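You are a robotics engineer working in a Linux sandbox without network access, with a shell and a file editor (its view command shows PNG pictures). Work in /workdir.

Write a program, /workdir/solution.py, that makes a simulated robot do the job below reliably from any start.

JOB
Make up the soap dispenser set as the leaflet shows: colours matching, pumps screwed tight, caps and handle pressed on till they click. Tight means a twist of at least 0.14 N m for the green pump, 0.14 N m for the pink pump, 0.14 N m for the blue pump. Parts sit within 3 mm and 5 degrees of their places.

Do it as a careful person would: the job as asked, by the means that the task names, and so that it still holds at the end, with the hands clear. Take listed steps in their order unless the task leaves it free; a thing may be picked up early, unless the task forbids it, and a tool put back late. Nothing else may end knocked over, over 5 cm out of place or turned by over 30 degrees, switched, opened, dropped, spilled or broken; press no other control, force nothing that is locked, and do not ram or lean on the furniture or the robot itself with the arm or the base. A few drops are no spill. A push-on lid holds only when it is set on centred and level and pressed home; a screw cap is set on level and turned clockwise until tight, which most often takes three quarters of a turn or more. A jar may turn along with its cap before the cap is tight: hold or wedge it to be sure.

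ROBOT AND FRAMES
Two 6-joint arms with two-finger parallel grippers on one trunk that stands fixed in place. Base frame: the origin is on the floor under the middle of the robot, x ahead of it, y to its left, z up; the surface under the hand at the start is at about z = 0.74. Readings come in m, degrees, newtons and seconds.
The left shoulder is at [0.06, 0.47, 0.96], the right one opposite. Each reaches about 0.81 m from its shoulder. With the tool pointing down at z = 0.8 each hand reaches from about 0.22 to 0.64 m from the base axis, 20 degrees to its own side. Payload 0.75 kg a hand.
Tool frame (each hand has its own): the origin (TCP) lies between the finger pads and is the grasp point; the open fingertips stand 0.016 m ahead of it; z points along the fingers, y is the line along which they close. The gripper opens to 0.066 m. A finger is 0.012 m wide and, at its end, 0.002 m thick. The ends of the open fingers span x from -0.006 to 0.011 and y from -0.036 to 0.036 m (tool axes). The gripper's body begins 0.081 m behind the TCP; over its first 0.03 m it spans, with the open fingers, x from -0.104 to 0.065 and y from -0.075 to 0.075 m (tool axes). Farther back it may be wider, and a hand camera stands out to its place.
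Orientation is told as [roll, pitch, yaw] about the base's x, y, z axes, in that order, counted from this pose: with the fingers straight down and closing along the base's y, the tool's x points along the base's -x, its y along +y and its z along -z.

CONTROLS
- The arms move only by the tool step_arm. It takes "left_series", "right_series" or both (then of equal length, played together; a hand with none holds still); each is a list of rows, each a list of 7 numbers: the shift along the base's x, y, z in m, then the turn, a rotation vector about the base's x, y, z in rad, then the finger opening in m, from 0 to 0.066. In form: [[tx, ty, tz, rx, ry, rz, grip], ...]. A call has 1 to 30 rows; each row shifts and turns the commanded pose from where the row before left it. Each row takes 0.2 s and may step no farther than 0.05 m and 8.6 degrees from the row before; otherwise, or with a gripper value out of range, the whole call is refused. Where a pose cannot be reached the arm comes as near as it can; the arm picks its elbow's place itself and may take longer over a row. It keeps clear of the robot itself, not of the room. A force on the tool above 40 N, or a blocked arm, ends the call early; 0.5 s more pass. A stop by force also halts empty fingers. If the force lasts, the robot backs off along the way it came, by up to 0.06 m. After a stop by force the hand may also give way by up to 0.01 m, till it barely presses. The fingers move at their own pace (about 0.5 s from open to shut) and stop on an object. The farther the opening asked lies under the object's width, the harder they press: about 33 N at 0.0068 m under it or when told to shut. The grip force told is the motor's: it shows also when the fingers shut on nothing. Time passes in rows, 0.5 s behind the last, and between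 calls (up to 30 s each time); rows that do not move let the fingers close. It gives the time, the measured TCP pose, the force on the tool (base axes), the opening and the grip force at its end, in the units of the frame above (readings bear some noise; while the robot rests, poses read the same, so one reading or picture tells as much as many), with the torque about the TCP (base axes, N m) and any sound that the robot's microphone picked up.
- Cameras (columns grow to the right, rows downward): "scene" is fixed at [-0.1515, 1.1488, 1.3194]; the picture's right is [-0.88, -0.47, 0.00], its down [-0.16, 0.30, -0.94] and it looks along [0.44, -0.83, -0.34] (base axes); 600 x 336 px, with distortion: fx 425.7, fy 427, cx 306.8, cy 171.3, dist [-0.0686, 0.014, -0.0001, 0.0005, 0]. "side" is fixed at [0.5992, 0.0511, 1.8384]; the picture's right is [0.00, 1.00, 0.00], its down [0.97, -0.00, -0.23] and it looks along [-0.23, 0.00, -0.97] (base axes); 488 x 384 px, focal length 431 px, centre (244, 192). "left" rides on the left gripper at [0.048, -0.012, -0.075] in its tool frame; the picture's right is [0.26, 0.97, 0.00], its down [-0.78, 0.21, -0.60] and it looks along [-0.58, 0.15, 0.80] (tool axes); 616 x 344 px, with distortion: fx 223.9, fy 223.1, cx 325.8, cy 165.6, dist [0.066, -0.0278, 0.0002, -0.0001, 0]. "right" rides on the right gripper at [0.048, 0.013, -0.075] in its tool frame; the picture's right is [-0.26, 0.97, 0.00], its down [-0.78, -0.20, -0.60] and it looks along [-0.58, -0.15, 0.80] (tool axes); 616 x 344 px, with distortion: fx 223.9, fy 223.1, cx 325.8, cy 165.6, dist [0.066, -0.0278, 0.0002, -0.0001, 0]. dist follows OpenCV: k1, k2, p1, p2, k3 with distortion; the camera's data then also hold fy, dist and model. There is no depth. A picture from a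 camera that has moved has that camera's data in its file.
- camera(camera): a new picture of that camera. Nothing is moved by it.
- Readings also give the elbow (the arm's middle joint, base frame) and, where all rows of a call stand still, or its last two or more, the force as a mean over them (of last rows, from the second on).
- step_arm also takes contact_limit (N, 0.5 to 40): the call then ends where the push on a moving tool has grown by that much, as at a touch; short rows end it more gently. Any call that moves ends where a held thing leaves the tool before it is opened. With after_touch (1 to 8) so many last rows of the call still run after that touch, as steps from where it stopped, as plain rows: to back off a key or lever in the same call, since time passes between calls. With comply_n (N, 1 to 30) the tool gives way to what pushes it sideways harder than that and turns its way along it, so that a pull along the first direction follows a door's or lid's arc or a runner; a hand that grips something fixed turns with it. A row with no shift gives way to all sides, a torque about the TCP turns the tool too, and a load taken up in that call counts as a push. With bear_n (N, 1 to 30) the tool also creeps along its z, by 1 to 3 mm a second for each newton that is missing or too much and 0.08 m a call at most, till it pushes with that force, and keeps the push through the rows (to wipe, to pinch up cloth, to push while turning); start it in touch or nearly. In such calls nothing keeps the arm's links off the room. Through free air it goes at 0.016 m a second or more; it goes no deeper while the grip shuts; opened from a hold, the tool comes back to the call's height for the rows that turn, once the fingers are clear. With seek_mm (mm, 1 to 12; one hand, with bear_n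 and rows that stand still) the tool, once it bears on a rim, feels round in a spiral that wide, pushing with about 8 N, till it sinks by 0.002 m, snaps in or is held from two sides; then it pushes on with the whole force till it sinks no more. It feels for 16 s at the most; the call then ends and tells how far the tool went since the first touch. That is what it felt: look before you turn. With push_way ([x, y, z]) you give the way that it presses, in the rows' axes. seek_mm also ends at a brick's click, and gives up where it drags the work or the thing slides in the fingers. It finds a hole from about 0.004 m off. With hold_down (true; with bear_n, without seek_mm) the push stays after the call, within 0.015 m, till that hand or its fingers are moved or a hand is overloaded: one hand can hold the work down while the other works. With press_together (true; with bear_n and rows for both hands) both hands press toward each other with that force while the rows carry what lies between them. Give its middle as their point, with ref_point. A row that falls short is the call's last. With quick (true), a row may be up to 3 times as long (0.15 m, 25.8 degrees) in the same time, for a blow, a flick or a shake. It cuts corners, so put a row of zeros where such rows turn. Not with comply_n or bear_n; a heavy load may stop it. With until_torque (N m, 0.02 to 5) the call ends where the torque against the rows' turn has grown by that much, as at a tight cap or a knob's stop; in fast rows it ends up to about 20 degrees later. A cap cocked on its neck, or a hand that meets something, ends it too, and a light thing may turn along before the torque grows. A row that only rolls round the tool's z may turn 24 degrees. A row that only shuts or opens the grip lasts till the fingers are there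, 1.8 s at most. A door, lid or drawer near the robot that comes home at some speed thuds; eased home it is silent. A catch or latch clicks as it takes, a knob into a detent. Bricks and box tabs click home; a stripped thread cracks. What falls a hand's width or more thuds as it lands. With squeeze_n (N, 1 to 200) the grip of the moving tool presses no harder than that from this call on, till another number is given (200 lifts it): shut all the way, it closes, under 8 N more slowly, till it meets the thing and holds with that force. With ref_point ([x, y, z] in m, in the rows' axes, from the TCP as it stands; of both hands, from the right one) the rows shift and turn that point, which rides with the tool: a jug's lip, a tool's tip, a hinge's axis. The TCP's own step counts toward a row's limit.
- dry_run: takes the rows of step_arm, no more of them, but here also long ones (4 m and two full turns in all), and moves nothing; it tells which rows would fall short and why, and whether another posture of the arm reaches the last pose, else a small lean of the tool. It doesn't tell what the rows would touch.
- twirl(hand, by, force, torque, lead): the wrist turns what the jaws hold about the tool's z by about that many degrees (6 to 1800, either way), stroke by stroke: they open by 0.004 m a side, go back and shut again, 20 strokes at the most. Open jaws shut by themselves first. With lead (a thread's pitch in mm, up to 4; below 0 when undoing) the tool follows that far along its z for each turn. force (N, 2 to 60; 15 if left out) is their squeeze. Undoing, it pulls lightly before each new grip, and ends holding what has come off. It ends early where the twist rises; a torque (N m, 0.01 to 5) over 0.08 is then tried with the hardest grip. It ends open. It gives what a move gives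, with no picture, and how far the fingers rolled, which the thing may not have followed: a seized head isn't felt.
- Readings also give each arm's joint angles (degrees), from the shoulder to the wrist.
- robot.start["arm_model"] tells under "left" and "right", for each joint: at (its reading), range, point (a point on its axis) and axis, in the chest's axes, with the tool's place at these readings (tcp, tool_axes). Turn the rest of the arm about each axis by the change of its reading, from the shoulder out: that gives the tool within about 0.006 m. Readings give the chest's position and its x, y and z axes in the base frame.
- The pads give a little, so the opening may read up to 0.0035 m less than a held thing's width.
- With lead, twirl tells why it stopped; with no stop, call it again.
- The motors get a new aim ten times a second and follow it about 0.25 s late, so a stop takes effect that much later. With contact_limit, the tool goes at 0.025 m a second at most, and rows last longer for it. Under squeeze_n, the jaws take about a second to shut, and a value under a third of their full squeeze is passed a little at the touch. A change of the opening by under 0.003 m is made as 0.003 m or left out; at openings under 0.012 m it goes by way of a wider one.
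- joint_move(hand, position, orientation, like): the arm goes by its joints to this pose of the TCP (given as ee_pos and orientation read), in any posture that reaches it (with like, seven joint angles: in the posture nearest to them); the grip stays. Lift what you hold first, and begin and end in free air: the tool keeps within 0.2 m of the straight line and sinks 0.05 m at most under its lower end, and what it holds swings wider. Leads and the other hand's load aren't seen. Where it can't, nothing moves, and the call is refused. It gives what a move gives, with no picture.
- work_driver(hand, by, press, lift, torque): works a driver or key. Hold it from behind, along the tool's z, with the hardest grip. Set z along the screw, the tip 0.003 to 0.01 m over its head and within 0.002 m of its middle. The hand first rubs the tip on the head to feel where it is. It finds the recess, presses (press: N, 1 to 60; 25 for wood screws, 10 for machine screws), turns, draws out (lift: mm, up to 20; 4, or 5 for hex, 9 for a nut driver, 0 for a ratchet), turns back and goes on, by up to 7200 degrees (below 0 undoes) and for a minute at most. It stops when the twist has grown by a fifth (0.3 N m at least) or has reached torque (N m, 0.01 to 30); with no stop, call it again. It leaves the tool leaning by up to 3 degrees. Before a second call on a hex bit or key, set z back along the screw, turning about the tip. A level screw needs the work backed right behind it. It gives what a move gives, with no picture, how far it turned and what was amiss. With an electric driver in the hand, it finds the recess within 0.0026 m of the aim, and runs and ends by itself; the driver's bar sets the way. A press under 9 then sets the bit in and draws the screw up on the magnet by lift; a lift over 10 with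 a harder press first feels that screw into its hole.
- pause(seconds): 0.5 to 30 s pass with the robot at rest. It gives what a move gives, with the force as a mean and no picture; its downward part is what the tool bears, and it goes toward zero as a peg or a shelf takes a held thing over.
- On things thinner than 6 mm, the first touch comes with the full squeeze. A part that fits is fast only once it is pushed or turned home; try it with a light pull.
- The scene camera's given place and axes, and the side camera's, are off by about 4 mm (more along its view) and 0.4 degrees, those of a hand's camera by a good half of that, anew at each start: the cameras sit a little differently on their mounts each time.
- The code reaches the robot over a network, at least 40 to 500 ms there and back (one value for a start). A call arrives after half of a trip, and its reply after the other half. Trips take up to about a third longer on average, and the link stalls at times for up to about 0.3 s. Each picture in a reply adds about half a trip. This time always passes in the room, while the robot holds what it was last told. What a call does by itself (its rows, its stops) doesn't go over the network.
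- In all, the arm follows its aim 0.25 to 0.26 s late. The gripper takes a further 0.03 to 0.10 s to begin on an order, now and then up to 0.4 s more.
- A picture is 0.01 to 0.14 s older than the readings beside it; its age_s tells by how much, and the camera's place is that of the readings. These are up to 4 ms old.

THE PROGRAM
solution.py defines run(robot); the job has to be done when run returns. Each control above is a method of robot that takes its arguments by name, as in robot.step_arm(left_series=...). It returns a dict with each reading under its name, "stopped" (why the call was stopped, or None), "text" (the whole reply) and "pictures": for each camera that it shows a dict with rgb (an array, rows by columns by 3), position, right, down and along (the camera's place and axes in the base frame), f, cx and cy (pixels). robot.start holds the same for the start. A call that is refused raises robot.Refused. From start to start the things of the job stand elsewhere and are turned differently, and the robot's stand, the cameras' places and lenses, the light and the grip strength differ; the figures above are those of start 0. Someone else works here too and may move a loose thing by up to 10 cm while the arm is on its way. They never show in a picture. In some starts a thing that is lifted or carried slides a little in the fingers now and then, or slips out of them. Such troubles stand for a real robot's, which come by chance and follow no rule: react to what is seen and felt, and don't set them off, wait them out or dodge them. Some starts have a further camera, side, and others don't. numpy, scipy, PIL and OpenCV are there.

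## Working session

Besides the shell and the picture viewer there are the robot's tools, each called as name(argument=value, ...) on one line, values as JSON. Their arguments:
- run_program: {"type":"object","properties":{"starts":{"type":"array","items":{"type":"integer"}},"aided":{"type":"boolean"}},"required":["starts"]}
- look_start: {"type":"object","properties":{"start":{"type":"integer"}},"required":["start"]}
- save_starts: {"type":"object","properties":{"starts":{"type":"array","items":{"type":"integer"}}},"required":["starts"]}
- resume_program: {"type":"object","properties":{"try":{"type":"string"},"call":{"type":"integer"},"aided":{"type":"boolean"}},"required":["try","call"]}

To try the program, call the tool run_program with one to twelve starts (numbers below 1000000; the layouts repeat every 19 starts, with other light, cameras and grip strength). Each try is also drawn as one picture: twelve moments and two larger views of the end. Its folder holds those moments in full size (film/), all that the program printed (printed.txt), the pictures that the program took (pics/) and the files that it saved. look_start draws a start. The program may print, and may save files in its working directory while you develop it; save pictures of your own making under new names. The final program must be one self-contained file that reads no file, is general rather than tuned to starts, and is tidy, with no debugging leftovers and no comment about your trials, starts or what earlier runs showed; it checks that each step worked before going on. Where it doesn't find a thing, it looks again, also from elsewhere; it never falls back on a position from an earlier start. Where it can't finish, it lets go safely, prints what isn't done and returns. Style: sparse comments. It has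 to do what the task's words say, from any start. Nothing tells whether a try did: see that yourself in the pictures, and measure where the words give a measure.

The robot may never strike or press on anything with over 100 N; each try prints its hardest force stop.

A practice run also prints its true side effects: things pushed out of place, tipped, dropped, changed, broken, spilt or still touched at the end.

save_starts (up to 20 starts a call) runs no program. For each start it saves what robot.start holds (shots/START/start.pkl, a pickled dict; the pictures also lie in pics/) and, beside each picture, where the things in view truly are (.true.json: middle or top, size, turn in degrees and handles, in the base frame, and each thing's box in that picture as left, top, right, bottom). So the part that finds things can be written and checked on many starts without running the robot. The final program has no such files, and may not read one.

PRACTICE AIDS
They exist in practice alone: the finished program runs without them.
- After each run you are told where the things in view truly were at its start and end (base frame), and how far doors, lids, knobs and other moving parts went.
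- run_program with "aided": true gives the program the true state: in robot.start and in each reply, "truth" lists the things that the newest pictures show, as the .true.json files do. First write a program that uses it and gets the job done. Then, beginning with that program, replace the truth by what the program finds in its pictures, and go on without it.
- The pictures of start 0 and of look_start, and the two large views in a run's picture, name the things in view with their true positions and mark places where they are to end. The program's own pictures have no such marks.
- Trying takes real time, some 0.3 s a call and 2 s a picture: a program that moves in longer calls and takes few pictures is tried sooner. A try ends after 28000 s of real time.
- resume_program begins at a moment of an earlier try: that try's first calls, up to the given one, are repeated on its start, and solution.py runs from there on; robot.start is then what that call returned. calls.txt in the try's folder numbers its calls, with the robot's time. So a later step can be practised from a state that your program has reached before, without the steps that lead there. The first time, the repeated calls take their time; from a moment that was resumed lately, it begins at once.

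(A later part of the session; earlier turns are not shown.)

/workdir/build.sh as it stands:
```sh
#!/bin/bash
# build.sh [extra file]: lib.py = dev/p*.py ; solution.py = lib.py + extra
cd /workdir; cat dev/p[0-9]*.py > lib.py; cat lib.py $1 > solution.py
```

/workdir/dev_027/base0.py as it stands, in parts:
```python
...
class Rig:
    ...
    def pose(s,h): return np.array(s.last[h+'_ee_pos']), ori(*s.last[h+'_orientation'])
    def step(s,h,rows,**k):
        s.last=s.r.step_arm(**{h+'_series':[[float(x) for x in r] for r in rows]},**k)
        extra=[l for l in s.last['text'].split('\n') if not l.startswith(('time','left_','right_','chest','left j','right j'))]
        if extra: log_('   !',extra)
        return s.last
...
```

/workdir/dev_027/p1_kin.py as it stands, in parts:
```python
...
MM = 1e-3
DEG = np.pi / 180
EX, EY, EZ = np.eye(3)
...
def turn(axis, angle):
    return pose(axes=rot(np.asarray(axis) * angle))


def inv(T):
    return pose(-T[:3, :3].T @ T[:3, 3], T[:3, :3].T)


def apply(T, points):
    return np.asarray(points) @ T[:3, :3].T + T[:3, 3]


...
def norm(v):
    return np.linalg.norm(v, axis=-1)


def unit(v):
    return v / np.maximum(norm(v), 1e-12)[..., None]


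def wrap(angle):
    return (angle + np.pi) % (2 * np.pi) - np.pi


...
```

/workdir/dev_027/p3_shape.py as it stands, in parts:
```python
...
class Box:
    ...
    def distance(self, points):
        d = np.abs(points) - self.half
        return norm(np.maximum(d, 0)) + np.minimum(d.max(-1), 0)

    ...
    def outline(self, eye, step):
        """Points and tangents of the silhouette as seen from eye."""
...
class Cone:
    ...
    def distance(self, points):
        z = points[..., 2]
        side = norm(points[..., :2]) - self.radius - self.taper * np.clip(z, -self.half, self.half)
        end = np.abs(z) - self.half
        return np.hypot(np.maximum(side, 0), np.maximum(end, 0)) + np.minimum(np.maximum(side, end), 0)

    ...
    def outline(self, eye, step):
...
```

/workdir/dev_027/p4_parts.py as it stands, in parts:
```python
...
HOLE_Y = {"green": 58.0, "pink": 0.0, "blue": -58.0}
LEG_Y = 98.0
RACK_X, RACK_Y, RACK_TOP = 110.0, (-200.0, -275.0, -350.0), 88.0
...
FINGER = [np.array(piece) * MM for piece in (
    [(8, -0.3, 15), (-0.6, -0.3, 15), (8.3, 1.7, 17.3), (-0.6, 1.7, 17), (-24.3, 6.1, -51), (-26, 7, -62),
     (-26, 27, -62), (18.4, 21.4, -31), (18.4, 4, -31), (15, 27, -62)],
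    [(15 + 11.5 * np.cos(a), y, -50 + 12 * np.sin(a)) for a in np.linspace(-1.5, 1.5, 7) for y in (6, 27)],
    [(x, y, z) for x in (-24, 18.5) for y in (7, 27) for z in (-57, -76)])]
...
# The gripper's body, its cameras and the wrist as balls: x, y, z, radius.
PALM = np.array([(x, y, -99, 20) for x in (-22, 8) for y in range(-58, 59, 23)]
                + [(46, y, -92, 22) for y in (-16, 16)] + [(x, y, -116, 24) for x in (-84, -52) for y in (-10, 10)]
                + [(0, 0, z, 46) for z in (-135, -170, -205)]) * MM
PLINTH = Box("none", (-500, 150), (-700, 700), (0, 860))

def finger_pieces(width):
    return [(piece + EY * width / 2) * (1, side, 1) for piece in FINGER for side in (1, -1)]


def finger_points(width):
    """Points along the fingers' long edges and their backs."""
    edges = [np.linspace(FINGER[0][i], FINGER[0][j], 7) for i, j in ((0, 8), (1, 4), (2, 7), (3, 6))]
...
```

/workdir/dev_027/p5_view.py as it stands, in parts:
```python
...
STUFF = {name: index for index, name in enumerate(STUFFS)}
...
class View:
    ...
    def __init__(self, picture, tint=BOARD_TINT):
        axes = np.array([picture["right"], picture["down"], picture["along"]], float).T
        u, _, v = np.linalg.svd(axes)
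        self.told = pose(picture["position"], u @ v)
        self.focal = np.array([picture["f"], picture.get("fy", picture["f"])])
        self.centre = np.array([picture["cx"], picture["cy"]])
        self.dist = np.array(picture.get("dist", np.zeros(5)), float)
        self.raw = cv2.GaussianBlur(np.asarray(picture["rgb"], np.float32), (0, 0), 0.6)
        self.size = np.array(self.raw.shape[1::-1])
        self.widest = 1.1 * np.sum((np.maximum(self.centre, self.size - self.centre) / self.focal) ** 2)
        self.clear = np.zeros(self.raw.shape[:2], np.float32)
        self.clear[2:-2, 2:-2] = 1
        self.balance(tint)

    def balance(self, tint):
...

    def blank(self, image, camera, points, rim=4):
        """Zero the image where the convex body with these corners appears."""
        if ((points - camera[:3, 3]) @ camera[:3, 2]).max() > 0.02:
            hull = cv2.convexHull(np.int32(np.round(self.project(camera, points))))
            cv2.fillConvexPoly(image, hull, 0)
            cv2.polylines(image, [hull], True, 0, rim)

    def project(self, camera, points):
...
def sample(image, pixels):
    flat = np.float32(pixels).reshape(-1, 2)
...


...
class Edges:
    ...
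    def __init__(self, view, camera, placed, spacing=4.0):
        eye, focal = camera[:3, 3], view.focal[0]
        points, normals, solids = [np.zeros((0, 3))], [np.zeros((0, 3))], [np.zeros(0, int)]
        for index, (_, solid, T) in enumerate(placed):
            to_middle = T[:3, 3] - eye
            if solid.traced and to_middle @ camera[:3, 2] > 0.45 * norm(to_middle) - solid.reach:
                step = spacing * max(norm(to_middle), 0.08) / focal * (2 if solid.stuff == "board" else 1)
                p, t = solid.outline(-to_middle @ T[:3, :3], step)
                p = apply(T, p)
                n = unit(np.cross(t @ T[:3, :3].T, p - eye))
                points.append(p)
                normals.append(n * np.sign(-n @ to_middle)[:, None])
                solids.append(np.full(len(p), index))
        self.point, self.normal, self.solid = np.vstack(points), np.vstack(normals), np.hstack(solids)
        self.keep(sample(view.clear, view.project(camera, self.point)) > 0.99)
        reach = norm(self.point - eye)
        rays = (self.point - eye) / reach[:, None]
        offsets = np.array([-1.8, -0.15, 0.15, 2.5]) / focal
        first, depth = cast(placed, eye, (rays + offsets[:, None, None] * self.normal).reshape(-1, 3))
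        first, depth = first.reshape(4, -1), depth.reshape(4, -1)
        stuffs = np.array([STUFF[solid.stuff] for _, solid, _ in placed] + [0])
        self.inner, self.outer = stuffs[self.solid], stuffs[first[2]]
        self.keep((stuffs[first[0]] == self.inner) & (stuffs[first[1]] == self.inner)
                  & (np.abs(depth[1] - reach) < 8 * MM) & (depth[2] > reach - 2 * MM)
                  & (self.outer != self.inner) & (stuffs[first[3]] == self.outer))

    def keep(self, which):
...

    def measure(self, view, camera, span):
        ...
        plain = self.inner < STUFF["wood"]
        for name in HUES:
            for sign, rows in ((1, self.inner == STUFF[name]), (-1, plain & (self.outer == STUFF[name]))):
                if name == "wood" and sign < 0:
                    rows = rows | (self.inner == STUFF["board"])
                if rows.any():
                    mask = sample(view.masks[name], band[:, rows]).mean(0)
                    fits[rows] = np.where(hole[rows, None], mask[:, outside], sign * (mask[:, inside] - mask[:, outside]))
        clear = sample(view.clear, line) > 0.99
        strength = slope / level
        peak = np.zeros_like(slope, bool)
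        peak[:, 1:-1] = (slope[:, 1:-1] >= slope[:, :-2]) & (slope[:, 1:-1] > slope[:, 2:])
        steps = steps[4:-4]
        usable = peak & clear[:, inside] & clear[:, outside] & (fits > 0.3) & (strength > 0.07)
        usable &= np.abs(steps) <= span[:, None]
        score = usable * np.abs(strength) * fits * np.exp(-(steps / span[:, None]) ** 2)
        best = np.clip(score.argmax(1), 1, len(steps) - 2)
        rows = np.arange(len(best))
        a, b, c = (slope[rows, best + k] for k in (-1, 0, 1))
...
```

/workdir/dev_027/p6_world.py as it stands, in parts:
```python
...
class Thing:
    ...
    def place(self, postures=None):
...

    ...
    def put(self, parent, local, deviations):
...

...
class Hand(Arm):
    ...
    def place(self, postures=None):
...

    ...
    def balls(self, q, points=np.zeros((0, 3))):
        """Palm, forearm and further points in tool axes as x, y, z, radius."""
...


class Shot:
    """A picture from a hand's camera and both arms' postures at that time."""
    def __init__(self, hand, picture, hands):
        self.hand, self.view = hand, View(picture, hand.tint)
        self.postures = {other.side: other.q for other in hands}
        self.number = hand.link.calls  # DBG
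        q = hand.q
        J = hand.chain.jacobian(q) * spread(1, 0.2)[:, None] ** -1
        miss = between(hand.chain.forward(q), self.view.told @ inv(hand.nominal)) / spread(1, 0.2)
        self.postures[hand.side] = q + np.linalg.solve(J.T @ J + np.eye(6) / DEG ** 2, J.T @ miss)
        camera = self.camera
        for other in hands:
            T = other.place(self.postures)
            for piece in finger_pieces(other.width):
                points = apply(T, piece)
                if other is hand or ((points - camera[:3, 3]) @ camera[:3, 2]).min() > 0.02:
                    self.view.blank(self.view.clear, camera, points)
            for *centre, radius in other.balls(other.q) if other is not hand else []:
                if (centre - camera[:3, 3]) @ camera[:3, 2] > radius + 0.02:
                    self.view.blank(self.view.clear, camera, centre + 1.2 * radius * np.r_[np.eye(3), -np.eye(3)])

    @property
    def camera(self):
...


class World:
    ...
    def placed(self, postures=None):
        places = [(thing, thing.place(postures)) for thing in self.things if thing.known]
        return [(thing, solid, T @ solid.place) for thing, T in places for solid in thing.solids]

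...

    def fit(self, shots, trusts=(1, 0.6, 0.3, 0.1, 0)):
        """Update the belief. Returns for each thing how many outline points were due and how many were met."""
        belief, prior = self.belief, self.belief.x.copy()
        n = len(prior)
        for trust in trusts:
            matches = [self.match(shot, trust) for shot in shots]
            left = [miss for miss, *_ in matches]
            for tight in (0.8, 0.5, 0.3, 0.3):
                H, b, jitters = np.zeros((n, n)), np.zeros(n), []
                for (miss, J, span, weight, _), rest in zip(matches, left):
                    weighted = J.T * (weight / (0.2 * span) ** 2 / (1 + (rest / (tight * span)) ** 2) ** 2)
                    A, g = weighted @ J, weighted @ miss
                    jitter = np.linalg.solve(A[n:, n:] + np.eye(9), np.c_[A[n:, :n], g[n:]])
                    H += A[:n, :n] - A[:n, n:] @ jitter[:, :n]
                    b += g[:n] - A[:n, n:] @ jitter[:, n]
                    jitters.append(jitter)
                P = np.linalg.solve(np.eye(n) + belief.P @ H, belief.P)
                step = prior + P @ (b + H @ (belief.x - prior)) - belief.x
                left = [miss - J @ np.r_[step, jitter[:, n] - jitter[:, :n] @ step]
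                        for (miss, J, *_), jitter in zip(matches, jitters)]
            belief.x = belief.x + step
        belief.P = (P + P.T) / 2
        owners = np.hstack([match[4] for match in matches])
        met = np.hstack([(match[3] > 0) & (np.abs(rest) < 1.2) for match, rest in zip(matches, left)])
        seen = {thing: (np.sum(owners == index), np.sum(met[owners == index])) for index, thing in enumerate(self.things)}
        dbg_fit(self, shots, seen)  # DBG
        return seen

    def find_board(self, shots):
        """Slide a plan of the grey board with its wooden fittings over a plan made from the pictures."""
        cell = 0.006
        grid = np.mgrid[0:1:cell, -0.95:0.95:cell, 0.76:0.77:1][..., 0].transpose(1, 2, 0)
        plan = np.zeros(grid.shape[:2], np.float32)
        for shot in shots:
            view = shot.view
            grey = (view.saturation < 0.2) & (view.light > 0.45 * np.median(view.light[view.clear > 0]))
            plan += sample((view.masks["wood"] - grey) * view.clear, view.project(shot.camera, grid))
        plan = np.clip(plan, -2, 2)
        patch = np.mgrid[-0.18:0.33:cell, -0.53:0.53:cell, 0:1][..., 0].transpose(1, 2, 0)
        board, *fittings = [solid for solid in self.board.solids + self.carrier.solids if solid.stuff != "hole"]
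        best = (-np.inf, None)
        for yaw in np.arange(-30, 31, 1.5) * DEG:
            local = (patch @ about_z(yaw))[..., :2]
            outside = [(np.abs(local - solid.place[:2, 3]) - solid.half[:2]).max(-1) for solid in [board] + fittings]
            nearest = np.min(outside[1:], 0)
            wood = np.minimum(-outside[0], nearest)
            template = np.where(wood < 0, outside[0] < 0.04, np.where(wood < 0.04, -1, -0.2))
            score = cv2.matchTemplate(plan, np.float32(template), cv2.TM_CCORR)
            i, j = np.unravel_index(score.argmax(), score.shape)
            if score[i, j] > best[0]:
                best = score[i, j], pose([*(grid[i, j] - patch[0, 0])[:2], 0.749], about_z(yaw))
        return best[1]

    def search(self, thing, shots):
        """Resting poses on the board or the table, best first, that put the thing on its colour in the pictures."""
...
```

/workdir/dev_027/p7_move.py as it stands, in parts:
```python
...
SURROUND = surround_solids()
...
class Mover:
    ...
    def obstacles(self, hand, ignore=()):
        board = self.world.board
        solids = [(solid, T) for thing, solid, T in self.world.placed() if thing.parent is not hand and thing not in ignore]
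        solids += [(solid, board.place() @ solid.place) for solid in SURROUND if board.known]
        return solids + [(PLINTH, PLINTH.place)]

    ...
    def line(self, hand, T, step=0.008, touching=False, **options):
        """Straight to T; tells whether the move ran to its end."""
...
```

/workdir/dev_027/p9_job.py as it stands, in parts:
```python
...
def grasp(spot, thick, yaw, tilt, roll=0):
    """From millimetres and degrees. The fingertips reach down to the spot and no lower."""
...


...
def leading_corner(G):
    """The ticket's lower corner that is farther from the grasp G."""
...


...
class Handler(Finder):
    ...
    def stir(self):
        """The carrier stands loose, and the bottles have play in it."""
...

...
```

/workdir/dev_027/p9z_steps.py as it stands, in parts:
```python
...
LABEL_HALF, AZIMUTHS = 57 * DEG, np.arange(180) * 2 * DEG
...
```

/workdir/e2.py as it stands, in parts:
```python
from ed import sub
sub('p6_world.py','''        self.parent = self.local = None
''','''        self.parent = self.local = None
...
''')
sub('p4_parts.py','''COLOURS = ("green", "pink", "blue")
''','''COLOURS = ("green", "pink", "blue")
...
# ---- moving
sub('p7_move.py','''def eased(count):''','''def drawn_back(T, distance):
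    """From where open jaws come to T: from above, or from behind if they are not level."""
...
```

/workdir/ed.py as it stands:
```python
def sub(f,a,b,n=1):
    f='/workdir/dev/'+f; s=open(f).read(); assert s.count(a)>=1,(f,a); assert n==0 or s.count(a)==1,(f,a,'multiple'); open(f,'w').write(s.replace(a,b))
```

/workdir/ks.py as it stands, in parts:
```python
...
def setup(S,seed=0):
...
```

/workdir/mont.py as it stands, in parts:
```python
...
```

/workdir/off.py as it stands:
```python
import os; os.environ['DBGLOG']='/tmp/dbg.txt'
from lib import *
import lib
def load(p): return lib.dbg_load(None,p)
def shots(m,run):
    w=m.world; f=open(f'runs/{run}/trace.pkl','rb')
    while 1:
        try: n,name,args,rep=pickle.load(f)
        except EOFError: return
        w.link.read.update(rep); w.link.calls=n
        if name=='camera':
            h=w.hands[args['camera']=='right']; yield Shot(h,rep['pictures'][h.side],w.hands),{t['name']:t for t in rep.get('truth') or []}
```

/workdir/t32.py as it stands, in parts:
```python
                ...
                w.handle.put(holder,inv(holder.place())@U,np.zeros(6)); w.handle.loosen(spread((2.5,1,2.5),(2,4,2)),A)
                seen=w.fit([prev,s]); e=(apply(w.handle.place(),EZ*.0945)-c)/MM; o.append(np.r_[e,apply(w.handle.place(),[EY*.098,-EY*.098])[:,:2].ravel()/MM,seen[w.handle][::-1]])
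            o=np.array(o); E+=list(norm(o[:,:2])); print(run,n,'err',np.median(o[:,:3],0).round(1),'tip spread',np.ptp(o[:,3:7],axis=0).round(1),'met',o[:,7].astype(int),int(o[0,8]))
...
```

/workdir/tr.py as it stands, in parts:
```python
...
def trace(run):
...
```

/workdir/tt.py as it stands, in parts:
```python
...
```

```bash
cd /workdir && sed -n 278,292p dev/p6_world.py && python3 - <<'E'
from ed import sub
# depth-aware blanking
sub('p5_view.py','''        self.clear[2:-2, 2:-2] = 1
''','''        self.clear[2:-2, 2:-2] = 1
        self.depth = 2 * cv2.erode(self.clear, None)
''')
sub('p5_view.py','''    def blank(self, image, camera, points, rim=4):
        """Zero the image where the convex body with these corners appears."""
        if ((points - camera[:3, 3]) @ camera[:3, 2]).max() > 0.02:
            hull = cv2.convexHull(np.int32(np.round(self.project(camera, points))))
            cv2.fillConvexPoly(image, hull, 0)
            cv2.polylines(image, [hull], True, 0, rim)
''','''    def blank(self, image, camera, points, rim=4, value=0.0):
        """Fill the image where the convex body with these corners appears."""
        if ((points - camera[:3, 3]) @ camera[:3, 2]).max() > 0.02:
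            hull = cv2.convexHull(np.int32(np.round(self.project(camera, points))))
            cv2.fillConvexPoly(image, hull, value)
            cv2.polylines(image, [hull], True, value, rim)

    def hide(self, camera, bodies):
        """Note where, and from what distance on, convex bodies block the sight."""
        for points in sorted(bodies, key=lambda points: -norm(points - camera[:3, 3]).min()):
            self.blank(self.clear, camera, points)
            self.blank(self.depth, camera, points, 6, norm(points - camera[:3, 3]).min() - 0.02)
''')
sub('p5_view.py','''        self.keep(sample(view.clear, view.project(camera, self.point)) > 0.99)
''','''        self.keep(sample(view.depth, view.project(camera, self.point)) > norm(self.point - eye))
''')
sub('p5_view.py','''        clear = sample(view.clear, line) > 0.99
        strength = slope / level
''','''        clear = sample(view.depth, line) > reach
        strength = slope / level
        # A steel rod has no colour of its own, so its edge counts only together with the one across it.
        rod = self.inner == STUFF["steel"]
        twin = sample(view.rgb, band[:, rod] - (across * ROD / reach)[rod, None]).mean(0)
        twin = twin[:, 6:-2] - twin[:, 2:-6]
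        twin = norm(twin - 0.6 * twin.mean(2, keepdims=True)) / level[rod]
        strength[rod] = np.minimum(np.sqrt(strength[rod] * twin), 2 * twin)
''')
sub('p4_parts.py','LEG_Y = 98.0','LEG_Y, ROD = 98.0, 6.0')
sub('p6_world.py','''        camera = self.camera
        for other in hands:
            T = other.place(self.postures)
            for piece in finger_pieces(other.width):
                points = apply(T, piece)
                if other is hand or ((points - camera[:3, 3]) @ camera[:3, 2]).min() > 0.02:
                    self.view.blank(self.view.clear, camera, points)
            for *centre, radius in other.balls(other.q) if other is not hand else []:
                if (centre - camera[:3, 3]) @ camera[:3, 2] > radius + 0.02:
                    self.view.blank(self.view.clear, camera, centre + 1.2 * radius * np.r_[np.eye(3), -np.eye(3)])
''','''        camera, other = self.camera, hands[hands[0] is hand]
        own, bodies = ([apply(arm.place(self.postures), piece) for piece in finger_pieces(arm.width)] for arm in (hand, other))
        bodies += [centre + 1.2 * radius * np.r_[np.eye(3), -np.eye(3)] for *centre, radius in other.balls(other.q)]
        self.view.hide(camera, own + [points for points in bodies if apply(inv(camera), points)[:, 2].min() > 0.01])
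''')
sub('p6_world.py','''    def fit(self, shots, trusts=(1, 0.6, 0.3, 0.1, 0)):
        """Update the belief. Returns for each thing how many outline points were due and how many were met."""
        belief, prior = self.belief, self.belief.x.copy()
        n = len(prior)
''','''    def fit(self, shots, trusts=(1, 0.6, 0.3, 0.1, 0), first_step=0.0):
        """Update the belief. Returns for each thing how many outline points were due and how many were met."""
        belief, prior = self.belief, self.belief.x
        n, belief.x = len(prior), prior + first_step
''')
sub('p6_world.py','''    def find_board(self, shots):''','''    def best_fit(self, thing, shots, tries):
        """Fit from several likely poses of one thing, and keep the fit that meets most of its outline."""
        belief, results = self.belief, []
        x, P = belief.x, belief.P
        variances, ways = np.linalg.eigh(P[thing.slots, thing.slots])
        for draw in np.r_[np.zeros((1, 6)), np.random.default_rng(0).normal(size=(tries - 1, 6))]:
            belief.x, belief.P, step = x, P, np.zeros(len(x))
            step[thing.slots] = ways @ (np.sqrt(np.abs(variances)) * draw)
            seen = self.fit(shots, first_step=step)
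            results.append((seen[thing][1] - 0.3 * seen[thing][0], seen, belief.x, belief.P))
        _, seen, belief.x, belief.P = max(results, key=lambda result: result[0])
        return seen

    def find_board(self, shots):''')
E
./build.sh; time python3 t32.py; sed 's/seen=w.fit(\[prev,s\])/seen=w.best_fit(w.handle,[prev,s],5)/' t32.py > t32b.py; time python3 t32b.py
```

```text
                T = turn(EZ, yaw) @ pose(-middle * (1, 1, 0)) @ rest
                cast_votes = votes(near[:, None] + apply(T, inner))
                score = cast_votes.mean(2).sum(0) / (np.abs(cast_votes).mean(2).sum(0) + 0.4)
                score *= np.sqrt(np.maximum(cast_votes.max(0), 0).mean(1))
                found.append((score.max(), pose(near[score.argmax()]) @ T))
            results += sorted(found, key=lambda entry: -entry[0])[:4]
        dbg('search', thing.name, [(round(float(s), 2), *(T[:3, 3] / MM).round().tolist(), round(lean(T) / DEG)) for s, T in results[:3]])  # DBG
        return [T for score, T in results if score > max(0.25, 0.75 * max(score for score, _ in results))]

    def locate(self, thing, shots, guesses=()):
        """Find a loose part anew in these pictures, at rest or at a guessed pose; tells whether that worked."""
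        belief, best = self.belief, (0, None)
        thing.forget()
        kept = belief.P
        for T in self.search(thing, shots) + [inv(self.board.place()) @ T for T in guesses]:
025_start0 589 err [-0.5 -0.5 -0.1] tip spread [0.3 0.3 0.2 0.3] met [193 193 188 188 193 189] 271
025_start0 599 err [ 0.   0.9 -0. ] tip spread [0.5 0.9 0.4 0.9] met [178 177 172 180 180 174] 268
025_start0 615 err [0.1 1.  0.6] tip spread [0.7 0.5 0.4 0.6] met [170 172 172 172 177 172] 260
025_start12 645 err [-0.5 -0.2 -0.7] tip spread [0.2 0.4 0.2 0.4] met [188 190 189 191 187 185] 293
026_start36 493 err [ 0.8 -0.4 -0. ] tip spread [2.2 0.2 2.1 0.2] met [205 205 208 204 205 209] 232
026_start36 510 err [ 0.9 -0.1 -0.6] tip spread [1.1 0.1 0.8 0.1] met [221 217 217 220 218 218] 251
027_start44 1020 err [ 0.2  0.6 -0.7] tip spread [0.5 0.2 1.9 0.2] met [197 197 198 199 192 200] 271
027_start44 1038 err [ 1.5  0.9 -1. ] tip spread [0.2 0.5 3.  0.3] met [200 206 199 200 195 187] 286
027_start44 1050 err [-0.2  0.4 -1.2] tip spread [0.1 0.1 3.1 0.4] met [205 207 209 207 205 208] 284
027_start44 1060 err [-0.   0.9 -1. ] tip spread [0.5 0.3 1.7 0.2] met [214 219 214 218 224 212] 309
027_start44 1093 err [ 0.2 -1.3 -0. ] tip spread [0.3 0.4 0.2 0.4] met [216 211 217 216 220 222] 289
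027_start44 1106 err [-0.1 -1.7 -0.5] tip spread [0.1 0.1 0.1 0.1] met [220 212 214 215 212 215] 281
027_start45 491 err [ 0.5 -0.3  0.3] tip spread [1.1 0.3 0.5 0.3] met [141 144 138 136 142 139] 200
[0.9  1.2  1.69 2.37]
025_start0 589 err [-0.5 -0.5 -0.1] tip spread [0.3 0.3 0.2 0.3] met [193 193 189 193 193 191] 271
025_start0 599 err [ 0.   0.8 -0. ] tip spread [0.8 0.7 0.4 0.8] met [179 180 179 181 179 177] 268
025_start0 615 err [0.2 1.1 0.6] tip spread [0.4 0.4 0.2 0.4] met [177 175 174 175 180 172] 261
025_start12 645 err [-0.5 -0.2 -0.7] tip spread [0.2 0.5 0.3 0.5] met [189 190 190 191 190 188] 293
026_start36 493 err [ 0.8 -0.5 -0. ] tip spread [2.  0.2 1.9 0.2] met [207 206 208 205 206 210] 232
026_start36 510 err [ 0.9 -0.1 -0.6] tip spread [1.  0.2 0.8 0.2] met [221 218 217 220 218 221] 252
027_start44 1020 err [ 0.2  0.5 -0.6] tip spread [0.5 0.1 1.4 0.1] met [198 201 199 199 197 200] 270
027_start44 1038 err [ 1.1  0.7 -1.1] tip spread [0.3 0.6 2.9 0.4] met [203 210 205 201 209 208] 286
027_start44 1050 err [-0.2  0.4 -1.2] tip spread [0.1 0.2 3.2 0.5] met [212 208 208 208 209 208] 284
027_start44 1060 err [ 0.   0.9 -1. ] tip spread [0.6 0.2 1.7 0.2] met [217 218 215 218 220 215] 308
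027_start44 1093 err [ 0.2 -1.3 -0. ] tip spread [0.3 0.4 0.3 0.4] met [217 221 220 214 221 222] 289
027_start44 1106 err [-0.1 -1.7 -0.5] tip spread [0.1 0.1 0.1 0.1] met [220 212 215 215 212 214] 281
027_start45 491 err [ 0.6 -0.3  0.4] tip spread [1.1 0.3 0.5 0.3] met [143 144 138 138 142 139] 199
[0.92 1.16 1.48 2.36]
real	0m26.655s
user	0m51.724s
sys	0m0.391s

real	2m0.469s
user	3m58.087s
sys	0m0.622s
```

```bash
cd /workdir && python3 - <<'E'
import pickle,numpy as np
f=open('runs/027_start45/trace.pkl','rb'); t0=0; rows=0; calls=0; cams=0; extra=[]
while 1:
    try: n,name,args,rep=pickle.load(f)
    except EOFError: break
    t=rep.get('time',t0)
    if name=='step_arm':
        r=len(args.get('left_series') or args.get('right_series')); rows+=r; calls+=1; extra.append(t-t0-r*.2-.5)
    elif name=='camera': cams+=1
    t0=t
extra=np.array(extra); print(t,rows*.2,calls*.5,cams,extra.sum(),np.percentile(extra,[10,50,90,99]))
E
python3 -c "
import threadpoolctl" ; python3 -c "
import numpy; numpy.show_config()" | grep -i -E "name|thread" | head -8; env | grep -i thread
```

```text
1185.6 705.0 219.0 72 261.5999999999999 [0.2   0.3   1.2   4.282]
      "name": "gcc",
      "name": "cython",
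      "name": "gcc",
      "name": "scipy-openblas",
      "openblas configuration": "OpenBLAS 0.3.30  USE64BITINT DYNAMIC_ARCH NO_AFFINITY Haswell MAX_THREADS=64",
      "name": "scipy-openblas",
      "openblas configuration": "OpenBLAS 0.3.30  USE64BITINT DYNAMIC_ARCH NO_AFFINITY Haswell MAX_THREADS=64",Traceback (most recent call last):
  File "<string>", line 2, in <module>
    import threadpoolctl
ModuleNotFoundError: No module named 'threadpoolctl'
numpy/__config__.py:155: UserWarning: Install `pyyaml` for better output
  warnings.warn("Install `pyyaml` for better output", stacklevel=1)
```

```bash
cd /workdir && python3 - <<'E'
from ed import sub
import re
s=open('dev/p6_world.py').read()
a=s.index('    def best_fit'); b=s.index('    def find_board'); s=s[:a]+s[b:]
open('dev/p6_world.py','w').write(s)
sub('p6_world.py',', first_step=0.0):','):')
sub('p6_world.py','''        n, belief.x = len(prior), prior + first_step
''','''        n = len(prior)
''')
sub('p4_parts.py','(x, y, -99, 20) for x in (-22, 8) for y in range(-58, 59, 23)]','(x, y, z, 14) for x in (-26, -6, 14) for y in range(-63, 64, 18) for z in (-86, -105)]')
sub('p4_parts.py','PLINTH = Box("none", (-500, 150), (-700, 700), (0, 860))','PLINTH = Box("none", (-500, 150), (-700, 700), (0, 860), traced=False)')
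sub('p6_world.py','''        return [(thing, solid, T @ solid.place) for thing, T in places for solid in thing.solids]''',
'''        return [(thing, solid, T @ solid.place) for thing, T in places for solid in thing.solids] + [(self.board, PLINTH, PLINTH.place)]''')
sub('p7_move.py','''        solids += [(solid, board.place() @ solid.place) for solid in SURROUND if board.known]
        return solids + [(PLINTH, PLINTH.place)]''','''        return solids + [(solid, board.place() @ solid.place) for solid in SURROUND if board.known]''')
E
./build.sh; cat > t21.py <<'E'
from ks import *
w,job=setup(8)
for t in w.things[4:]: t.put(*w.seat(t),np.zeros(6))
ob=[(s,T) for t,s,T in w.placed() if t is not w.ticket]
def cl(T,width=.003):
    f=apply(T,np.vstack([finger_points(width)]+finger_pieces(width))); p=apply(T,PALM[:,:3])
    return min(s.distance((f-U[:3,3])@U[:3,:3]).min() for s,U in ob)/MM, min((s.distance((p-U[:3,3])@U[:3,:3])-PALM[:,3]).min() for s,U in ob)/MM
seat=w.carrier.place()@w.seat(w.ticket)[1]
for slant,phi,z in ((7,12,3.5),(7,12,6),(7,15,6),(10,15,6),(7,20,6)):
  print('slant',slant,'phi',phi,'z',z)
  for aside,h in ((25,32.5),(25,35),(29,35)):
    o=[]
    for tilt in (0,9,15,21,27,33,39,45,60):
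        G=grasp((0,aside,h),3,-90,tilt).tool
        goal=seat@pose(EZ*z*MM)@turn(EY,-slant*DEG)@pose(leading_corner(G))@turn(EX,phi*DEG)@pose(-leading_corner(G))
        o.append('%d:%.0f/%.0f'%(tilt,*cl(goal@G)))
    print('  ',aside,h,' '.join(o))
print(apply(grasp((0,25,35),3,-90,15).tool,FINGER[0][:4])/MM)
E
python3 t21.py
```

```text
slant 7 phi 12 z 3.5
   25 32.5 0:5/-9 9:8/-5 15:7/-3 21:4/-6 27:2/-9 33:1/-13 39:0/-16 45:0/-14 60:-5/-14
   25 35 0:7/-6 9:9/-2 15:8/-1 21:5/-3 27:2/-7 33:1/-11 39:1/-15 45:-0/-11 60:-4/-12
   29 35 0:8/-5 9:8/-2 15:7/1 21:4/-3 27:2/-6 33:1/-10 39:1/-12 45:0/-10 60:-3/-10
slant 7 phi 12 z 6
   25 32.5 0:7/-6 9:9/-2 15:7/-1 21:5/-3 27:2/-7 33:1/-11 39:0/-15 45:-0/-11 60:-4/-12
   25 35 0:8/-4 9:9/0 15:8/2 21:7/-1 27:3/-4 33:1/-8 39:1/-13 45:-0/-10 60:-2/-9
   29 35 0:8/-3 9:8/0 15:7/3 21:5/-0 27:2/-4 33:1/-8 39:1/-10 45:0/-8 60:-2/-8
slant 7 phi 15 z 6
   25 32.5 0:7/-6 9:8/-0 15:9/1 21:8/3 27:6/-2 33:2/-6 39:1/-11 45:0/-14 60:-2/-12
   25 35 0:8/-5 9:8/2 15:9/4 21:8/5 27:7/0 33:4/-4 39:1/-8 45:1/-13 60:-1/-12
   29 35 0:8/-2 9:9/3 15:9/5 21:7/5 27:6/1 33:3/-3 39:1/-7 45:1/-10 60:-0/-9
slant 10 phi 15 z 6
   25 32.5 0:12/-5 9:14/2 15:15/4 21:14/6 27:10/1 33:8/-4 39:6/-8 45:5/-12 60:-0/-13
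   25 35 0:13/-3 9:14/4 15:15/6 21:15/8 27:12/3 33:9/-2 39:7/-6 45:6/-10 60:1/-12
   29 35 0:13/0 9:15/5 15:15/7 21:14/8 27:11/4 33:8/-1 39:7/-4 45:6/-8 60:3/-9
slant 7 phi 20 z 6
   25 32.5 0:6/-11 9:9/1 15:9/4 21:9/6 27:9/7 33:8/2 39:5/-3 45:2/-8 60:-0/-11
   25 35 0:6/-9 9:8/2 15:9/7 21:9/8 27:10/9 33:8/4 39:7/-0 45:3/-5 60:0/-9
   29 35 0:7/-7 9:9/5 15:9/8 21:10/10 27:9/10 33:8/5 39:6/1 45:3/-4 60:0/-8
[[-0.3  30.92 37.3 ]
 [-0.3  22.61 39.53]
 [ 1.7  30.61 35.  ]
 [ 1.7  22.09 37.59]]
```

```bash
cd /workdir && cat > t33.py <<'E'
from off import *
ims=[]
for run,ck,call in (('027_start45',447,471),('027_start84',444,461),('027_start45',400,413)):
    j=load(f'{run}/ck_{ck}.pkl'); w=j.world
    for s,tr in shots(j,run):
        if s.number==call:
            o=j.other(s.hand); v=s.view; k=4
            im=cv2.resize(np.clip((v.raw[:,:,::-1]/255)**.55*290,0,255).astype(np.uint8),None,fx=k,fy=k,interpolation=cv2.INTER_CUBIC)
            P=lambda p:tuple(np.int32(v.project(s.camera,apply(o.place(),np.array(p)*MM))*k+1.5).tolist())
            for y,c in ((-60,(0,255,255)),(60,(255,0,255))):
                q=[(-40,y,-73),(28,y,-73),(28,y,-110),(-40,y,-110)]
                for a,b in zip(q,q[1:]+q[:1]): cv2.line(im,P(a),P(b),c,1)
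                for x in (-30,-20,-10,0,10,20): cv2.circle(im,P((x,y,-73)),2+2*(x==0),c,-1)
            u=P((0,0,-80)); im=cv2.copyMakeBorder(im,300,300,300,300,0); ims.append(im[u[1]:u[1]+600,u[0]:u[0]+600]); break
cv2.imwrite('m1.png',np.hstack(ims))
E
python3 t33.py
```

```text
(no output)
```

View /workdir/m1.png

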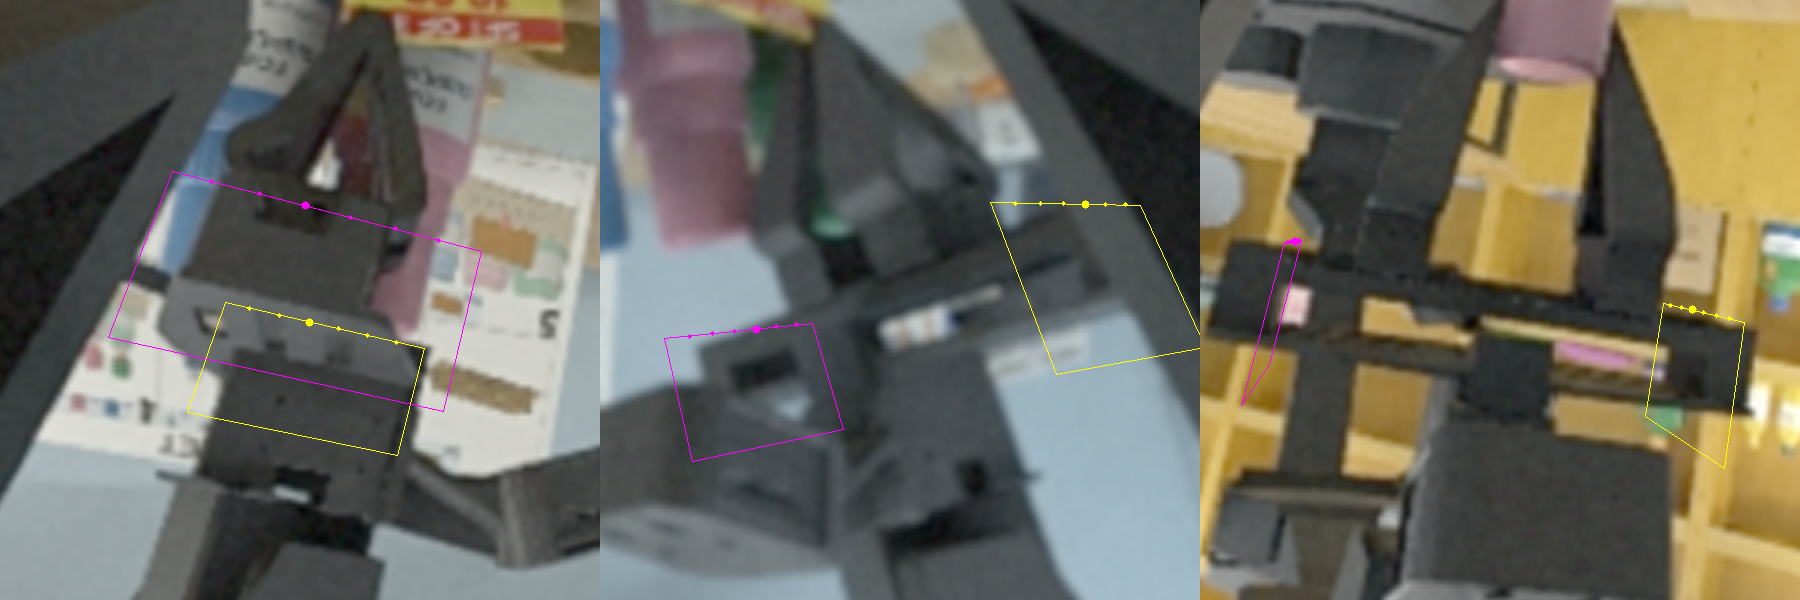

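```bash
cd /workdir && python3 - <<'E'
from ed import sub
sub('p4_parts.py','''PALM = np.array([(x, y, z, 14) for x in (-26, -6, 14) for y in range(-63, 64, 18) for z in (-86, -105)]
''','''PALM = np.array([(x, y, -76, 4) for x in (-18, 18) for y in range(-72, 73, 12)] + [(0, y, -96, 23) for y in range(-54, 55, 18)]
''')
E
./build.sh; sed -i 's/((7,12,3.5),(7,12,6),(7,15,6),(10,15,6),(7,20,6))/((7,12,8.3),(7,12,6),(7,15,6),(7,20,6))/' t21.py; python3 t21.py
```

```text
slant 7 phi 12 z 8.3
   25 32.5 0:7/-2 9:9/-0 15:7/3 21:6/-2 27:3/-5 33:1/-6 39:0/-9 45:-0/-12 60:-2/-9
   25 35 0:8/1 9:9/2 15:8/5 21:7/1 27:4/-2 33:1/-5 39:1/-9 45:-0/-9 60:-1/-6
   29 35 0:8/-0 9:8/3 15:7/5 21:6/2 27:3/-1 33:1/-5 39:1/-6 45:0/-8 60:-2/-5
slant 7 phi 12 z 6
   25 32.5 0:7/-4 9:9/-2 15:7/0 21:5/-4 27:2/-5 33:1/-8 39:0/-10 45:-0/-14 60:-4/-11
   25 35 0:8/-2 9:9/0 15:8/3 21:7/-1 27:3/-5 33:1/-6 39:1/-9 45:-0/-12 60:-2/-9
   29 35 0:8/-2 9:8/1 15:7/3 21:5/-1 27:2/-4 33:1/-5 39:1/-6 45:0/-10 60:-2/-8
slant 7 phi 15 z 6
   25 32.5 0:7/-2 9:8/-1 15:9/2 21:8/3 27:6/-3 33:2/-5 39:1/-8 45:0/-9 60:-2/-12
   25 35 0:8/0 9:8/2 15:9/4 21:8/5 27:7/-0 33:4/-4 39:1/-6 45:1/-9 60:-1/-12
   29 35 0:8/1 9:9/2 15:9/5 21:7/4 27:6/1 33:3/-3 39:1/-5 45:1/-6 60:-0/-8
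slant 7 phi 20 z 6
   25 32.5 0:6/-2 9:9/5 15:9/5 21:9/7 27:9/8 33:8/1 39:5/-3 45:2/-5 60:-0/-15
   25 35 0:6/-2 9:8/7 15:9/8 21:9/9 27:10/10 33:8/4 39:7/-1 45:3/-5 60:0/-13
   29 35 0:7/2 9:9/8 15:9/8 21:10/10 27:9/10 33:8/5 39:6/1 45:3/-4 60:0/-11
[[-0.3  30.92 37.3 ]
 [-0.3  22.61 39.53]
 [ 1.7  30.61 35.  ]
 [ 1.7  22.09 37.59]]
```

```bash
cd /workdir && grep -h -E "^label" runs/027_start43/log.txt | cut -c1-70; grep -h -E "^label" runs/027_start40/log.txt | tail -3 | cut -c1-70; python3 tt.py 027_start40 385 500 "blue bottle" | awk '{y=$NF; if($NF=="snap")y=$(NF-1); if(y!=p)print $1,y; p=y}' | tr '\n' ' '
```

```text
label 88 3 [rel 208 dz 26 label 91 tilt 0 nozzle err -5]
label 38 8 [rel 208 dz 26 label 3 tilt 0 nozzle err -5]
label 14 8 [rel 208 dz 26 label 3 tilt 0 nozzle err -5]
label 38 8 [rel 208 dz 26 label -11 tilt 0 nozzle err -5]
label -11 3 [rel 208 dz 26 label -11 tilt 0 nozzle err -5]
label 38 8 [rel 208 dz 26 label 0 tilt 0 nozzle err -5]
label 12 9 [rel 208 dz 26 label 0 tilt 0 nozzle err -5]
label 38 8 [rel 209 dz 26 label -12 tilt 0 nozzle err -6]
label -12 3 [rel 209 dz 26 label -12 tilt 0 nozzle err -6]
label -11 3 [rel 330 dz 26 label -12 tilt 0 nozzle err -10]
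label 0 4 [rel 330 dz 26 label -1 tilt 0 nozzle err -10]
label -44 5 [rel 352 dz 26 label -45 tilt 0 nozzle err -2]
label 1 3 [rel 352 dz 26 label -2 tilt 0 nozzle err -1]
label -172 56 [rel 19 dz 26 label -66 tilt 0 nozzle err -1]
label -62 3 [rel 19 dz 26 label -66 tilt 0 nozzle err -1]
label -1 3 [rel 18 dz 26 label -3 tilt 0 nozzle err -1]
385 -94) 406 -93) 407 -95) 409 -96) 461 -98) 
```

```bash
cd /workdir && grep -h -E "^label|^votes|^fit" runs/027_start43/log.txt | grep -B2 -A3 "label 38" | head -7 | cut -c1-120; cat > t34.py <<'E'
from off import *
import re,glob
# strips of the bottle's side in label looks
rows=[]
for run in sys.argv[1:]:
    L=open(f'runs/{run}/log.txt').read().split('\n'); calls={}
    for i,l in enumerate(L):
        if l.startswith('CHECKPOINT'): col=l.split()[1]
        if l.startswith('votes'): calls[int(L[i-1].split()[1])]=col
    print(run,calls)
E
python3 t34.py 027_start43
```

```text
fit 186 ['r'] boar:132/159 carr:63/63 tick:8/15 hand:63/69 grbo:21/39 pibo:81/101 blbo:76/98 grpu:54/55 grca:28/36 pica:
votes                                                #############################################         
label 38 8 [rel 208 dz 26 label 3 tilt 0 nozzle err -5]
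fit 188 ['r'] boar:110/136 carr:75/75 tick:5/16 grbo:30/38 pibo:59/61 blbo:32/49 grpu:39/43 pipu:16/24 blpu:6/7 grca:28/
votes   ....................#########################                                                      
label 14 8 [rel 208 dz 26 label 3 tilt 0 nozzle err -5]
fit 198 ['r'] boar:132/157 carr:64/65 tick:8/15 hand:64/68 grbo:26/43 pibo:87/102 blbo:77/100 grpu:53/54 grca:26/34 pica
027_start43 {173: 'green', 186: 'green', 188: 'green', 198: 'green', 200: 'green', 211: 'green', 213: 'green', 225: 'green', 227: 'green', 304: 'pink', 315: 'pink', 389: 'blue', 401: 'blue'}
```

```bash
cd /workdir && python3 mont.py m1.png 2 0.75 runs/027_start43/ov/0186r.jpg runs/027_start43/ov/0188r.jpg
```

```text
(no output)
```

View /workdir/m1.png

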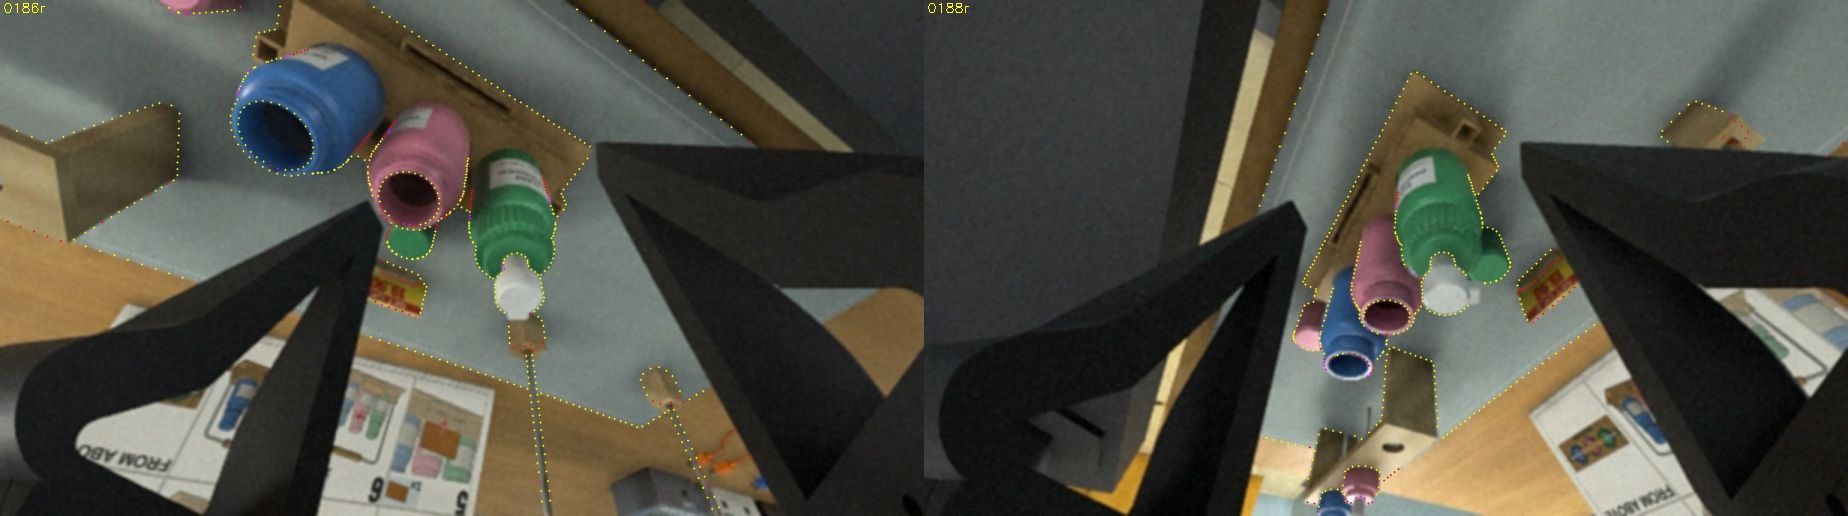

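```bash
cd /workdir && cat > t34.py <<'E'
from off import *
import re,glob
lib.dbg_fit=lambda *a:None
rows=[]
for run in sys.argv[1:]:
    L=open(f'runs/{run}/log.txt').read().split('\n'); calls={}
    for i,l in enumerate(L):
        if l.startswith('CHECKPOINT'): col=l.split()[1]
        if l.startswith('votes'): calls[int(L[i-1].split()[1])]=col,int(re.search(r'label (-?\d+) tilt',L[i+1])[1])
    cks=sorted(int(s.split('_')[-1][:-4]) for s in glob.glob(f'runs/{run}/ck_*.pkl'))
    f=open(f'runs/{run}/trace.pkl','rb'); read={}
    while 1:
        try: n,name,args,rep=pickle.load(f)
        except EOFError: break
        read.update(rep)
        if n in calls and abs(calls[n][1])<25:
            j=load(f'{run}/ck_{min(c for c in cks if c>=n)}.pkl'); w=j.world; w.link.read.update(read); h=w.hands[args['camera']=='right']; s=Shot(h,rep['pictures'][h.side],w.hands)
            j.stir(); w.fit([s]); b=w.bottles[calls[n][0]]; v=s.view; cam=s.camera
            out=np.c_[np.cos(AZIMUTHS),np.sin(AZIMUTHS),0*AZIMUTHS]; pts=apply(b.place(),out*24.7*MM+np.linspace(50,70,5)[:,None,None]*EZ*MM)
            tw=out[:,:2]@unit(apply(inv(b.place()),cam[:3,3])[:2])>np.cos(45*DEG); sat=sample(v.saturation,v.project(cam,pts))
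            d=np.abs(wrap(AZIMUTHS-np.pi-calls[n][1]*DEG))/DEG
            a,c=sat[:,tw&(d<50)],sat[:,tw&(d>64)]
            print(run[4:],n,calls[n],'label',np.percentile(a,[50,95]).round(2) if a.size else '','bare',np.percentile(c,[5,50]).round(2) if c.size else '')
E
python3 t34.py 027_start43 027_start42 027_start47 027_start84 | cut -c1-90
```

```text
start43 186 ('green', 3) label [0.07 0.13] bare [0.22 0.26]
start43 188 ('green', 3) label [0.04 0.05] bare [0.37 0.43]
start43 198 ('green', -11) label [0.06 0.1 ] bare [0.21 0.25]
start43 200 ('green', -11) label [0.03 0.05] bare [0.37 0.41]
start43 211 ('green', 0) label [0.06 0.12] bare [0.21 0.23]
start43 213 ('green', 0) label [0.04 0.05] bare [0.37 0.42]
start43 225 ('green', -12) label [0.06 0.1 ] bare [0.23 0.26]
start43 227 ('green', -12) label [0.04 0.05] bare [0.37 0.41]
start43 304 ('pink', -12) label [0.05 0.07] bare [0.29 0.34]
start43 315 ('pink', -1) label [0.05 0.06] bare [0.29 0.31]
start43 401 ('blue', -2) label [0.09 0.11] bare [0.46 0.5 ]
start42 183 ('green', 24) label [0.06 0.08] bare [0.39 0.43]
start42 194 ('green', 3) label [0.06 0.07] bare [0.37 0.41]
start42 276 ('pink', 0) label [0.06 0.09] bare [0.35 0.37]
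start42 388 ('blue', 0) label [0.07 0.09] bare [0.33 0.41]
start42 398 ('blue', 5) label [0.07 0.08] bare [0.31 0.4 ]Traceback (most recent call last):
  File "/workdir/t34.py", line 9, in <module>
    if l.startswith('votes'): calls[int(L[i-1].split()[1])]=col,int(re.search(r'label (-?\d+) tilt',L[i+1])[1])
                                    ~~~^^^^^^^^^^^^^^^^^^^
ValueError: invalid literal for int() with base 10: 'handle'
```

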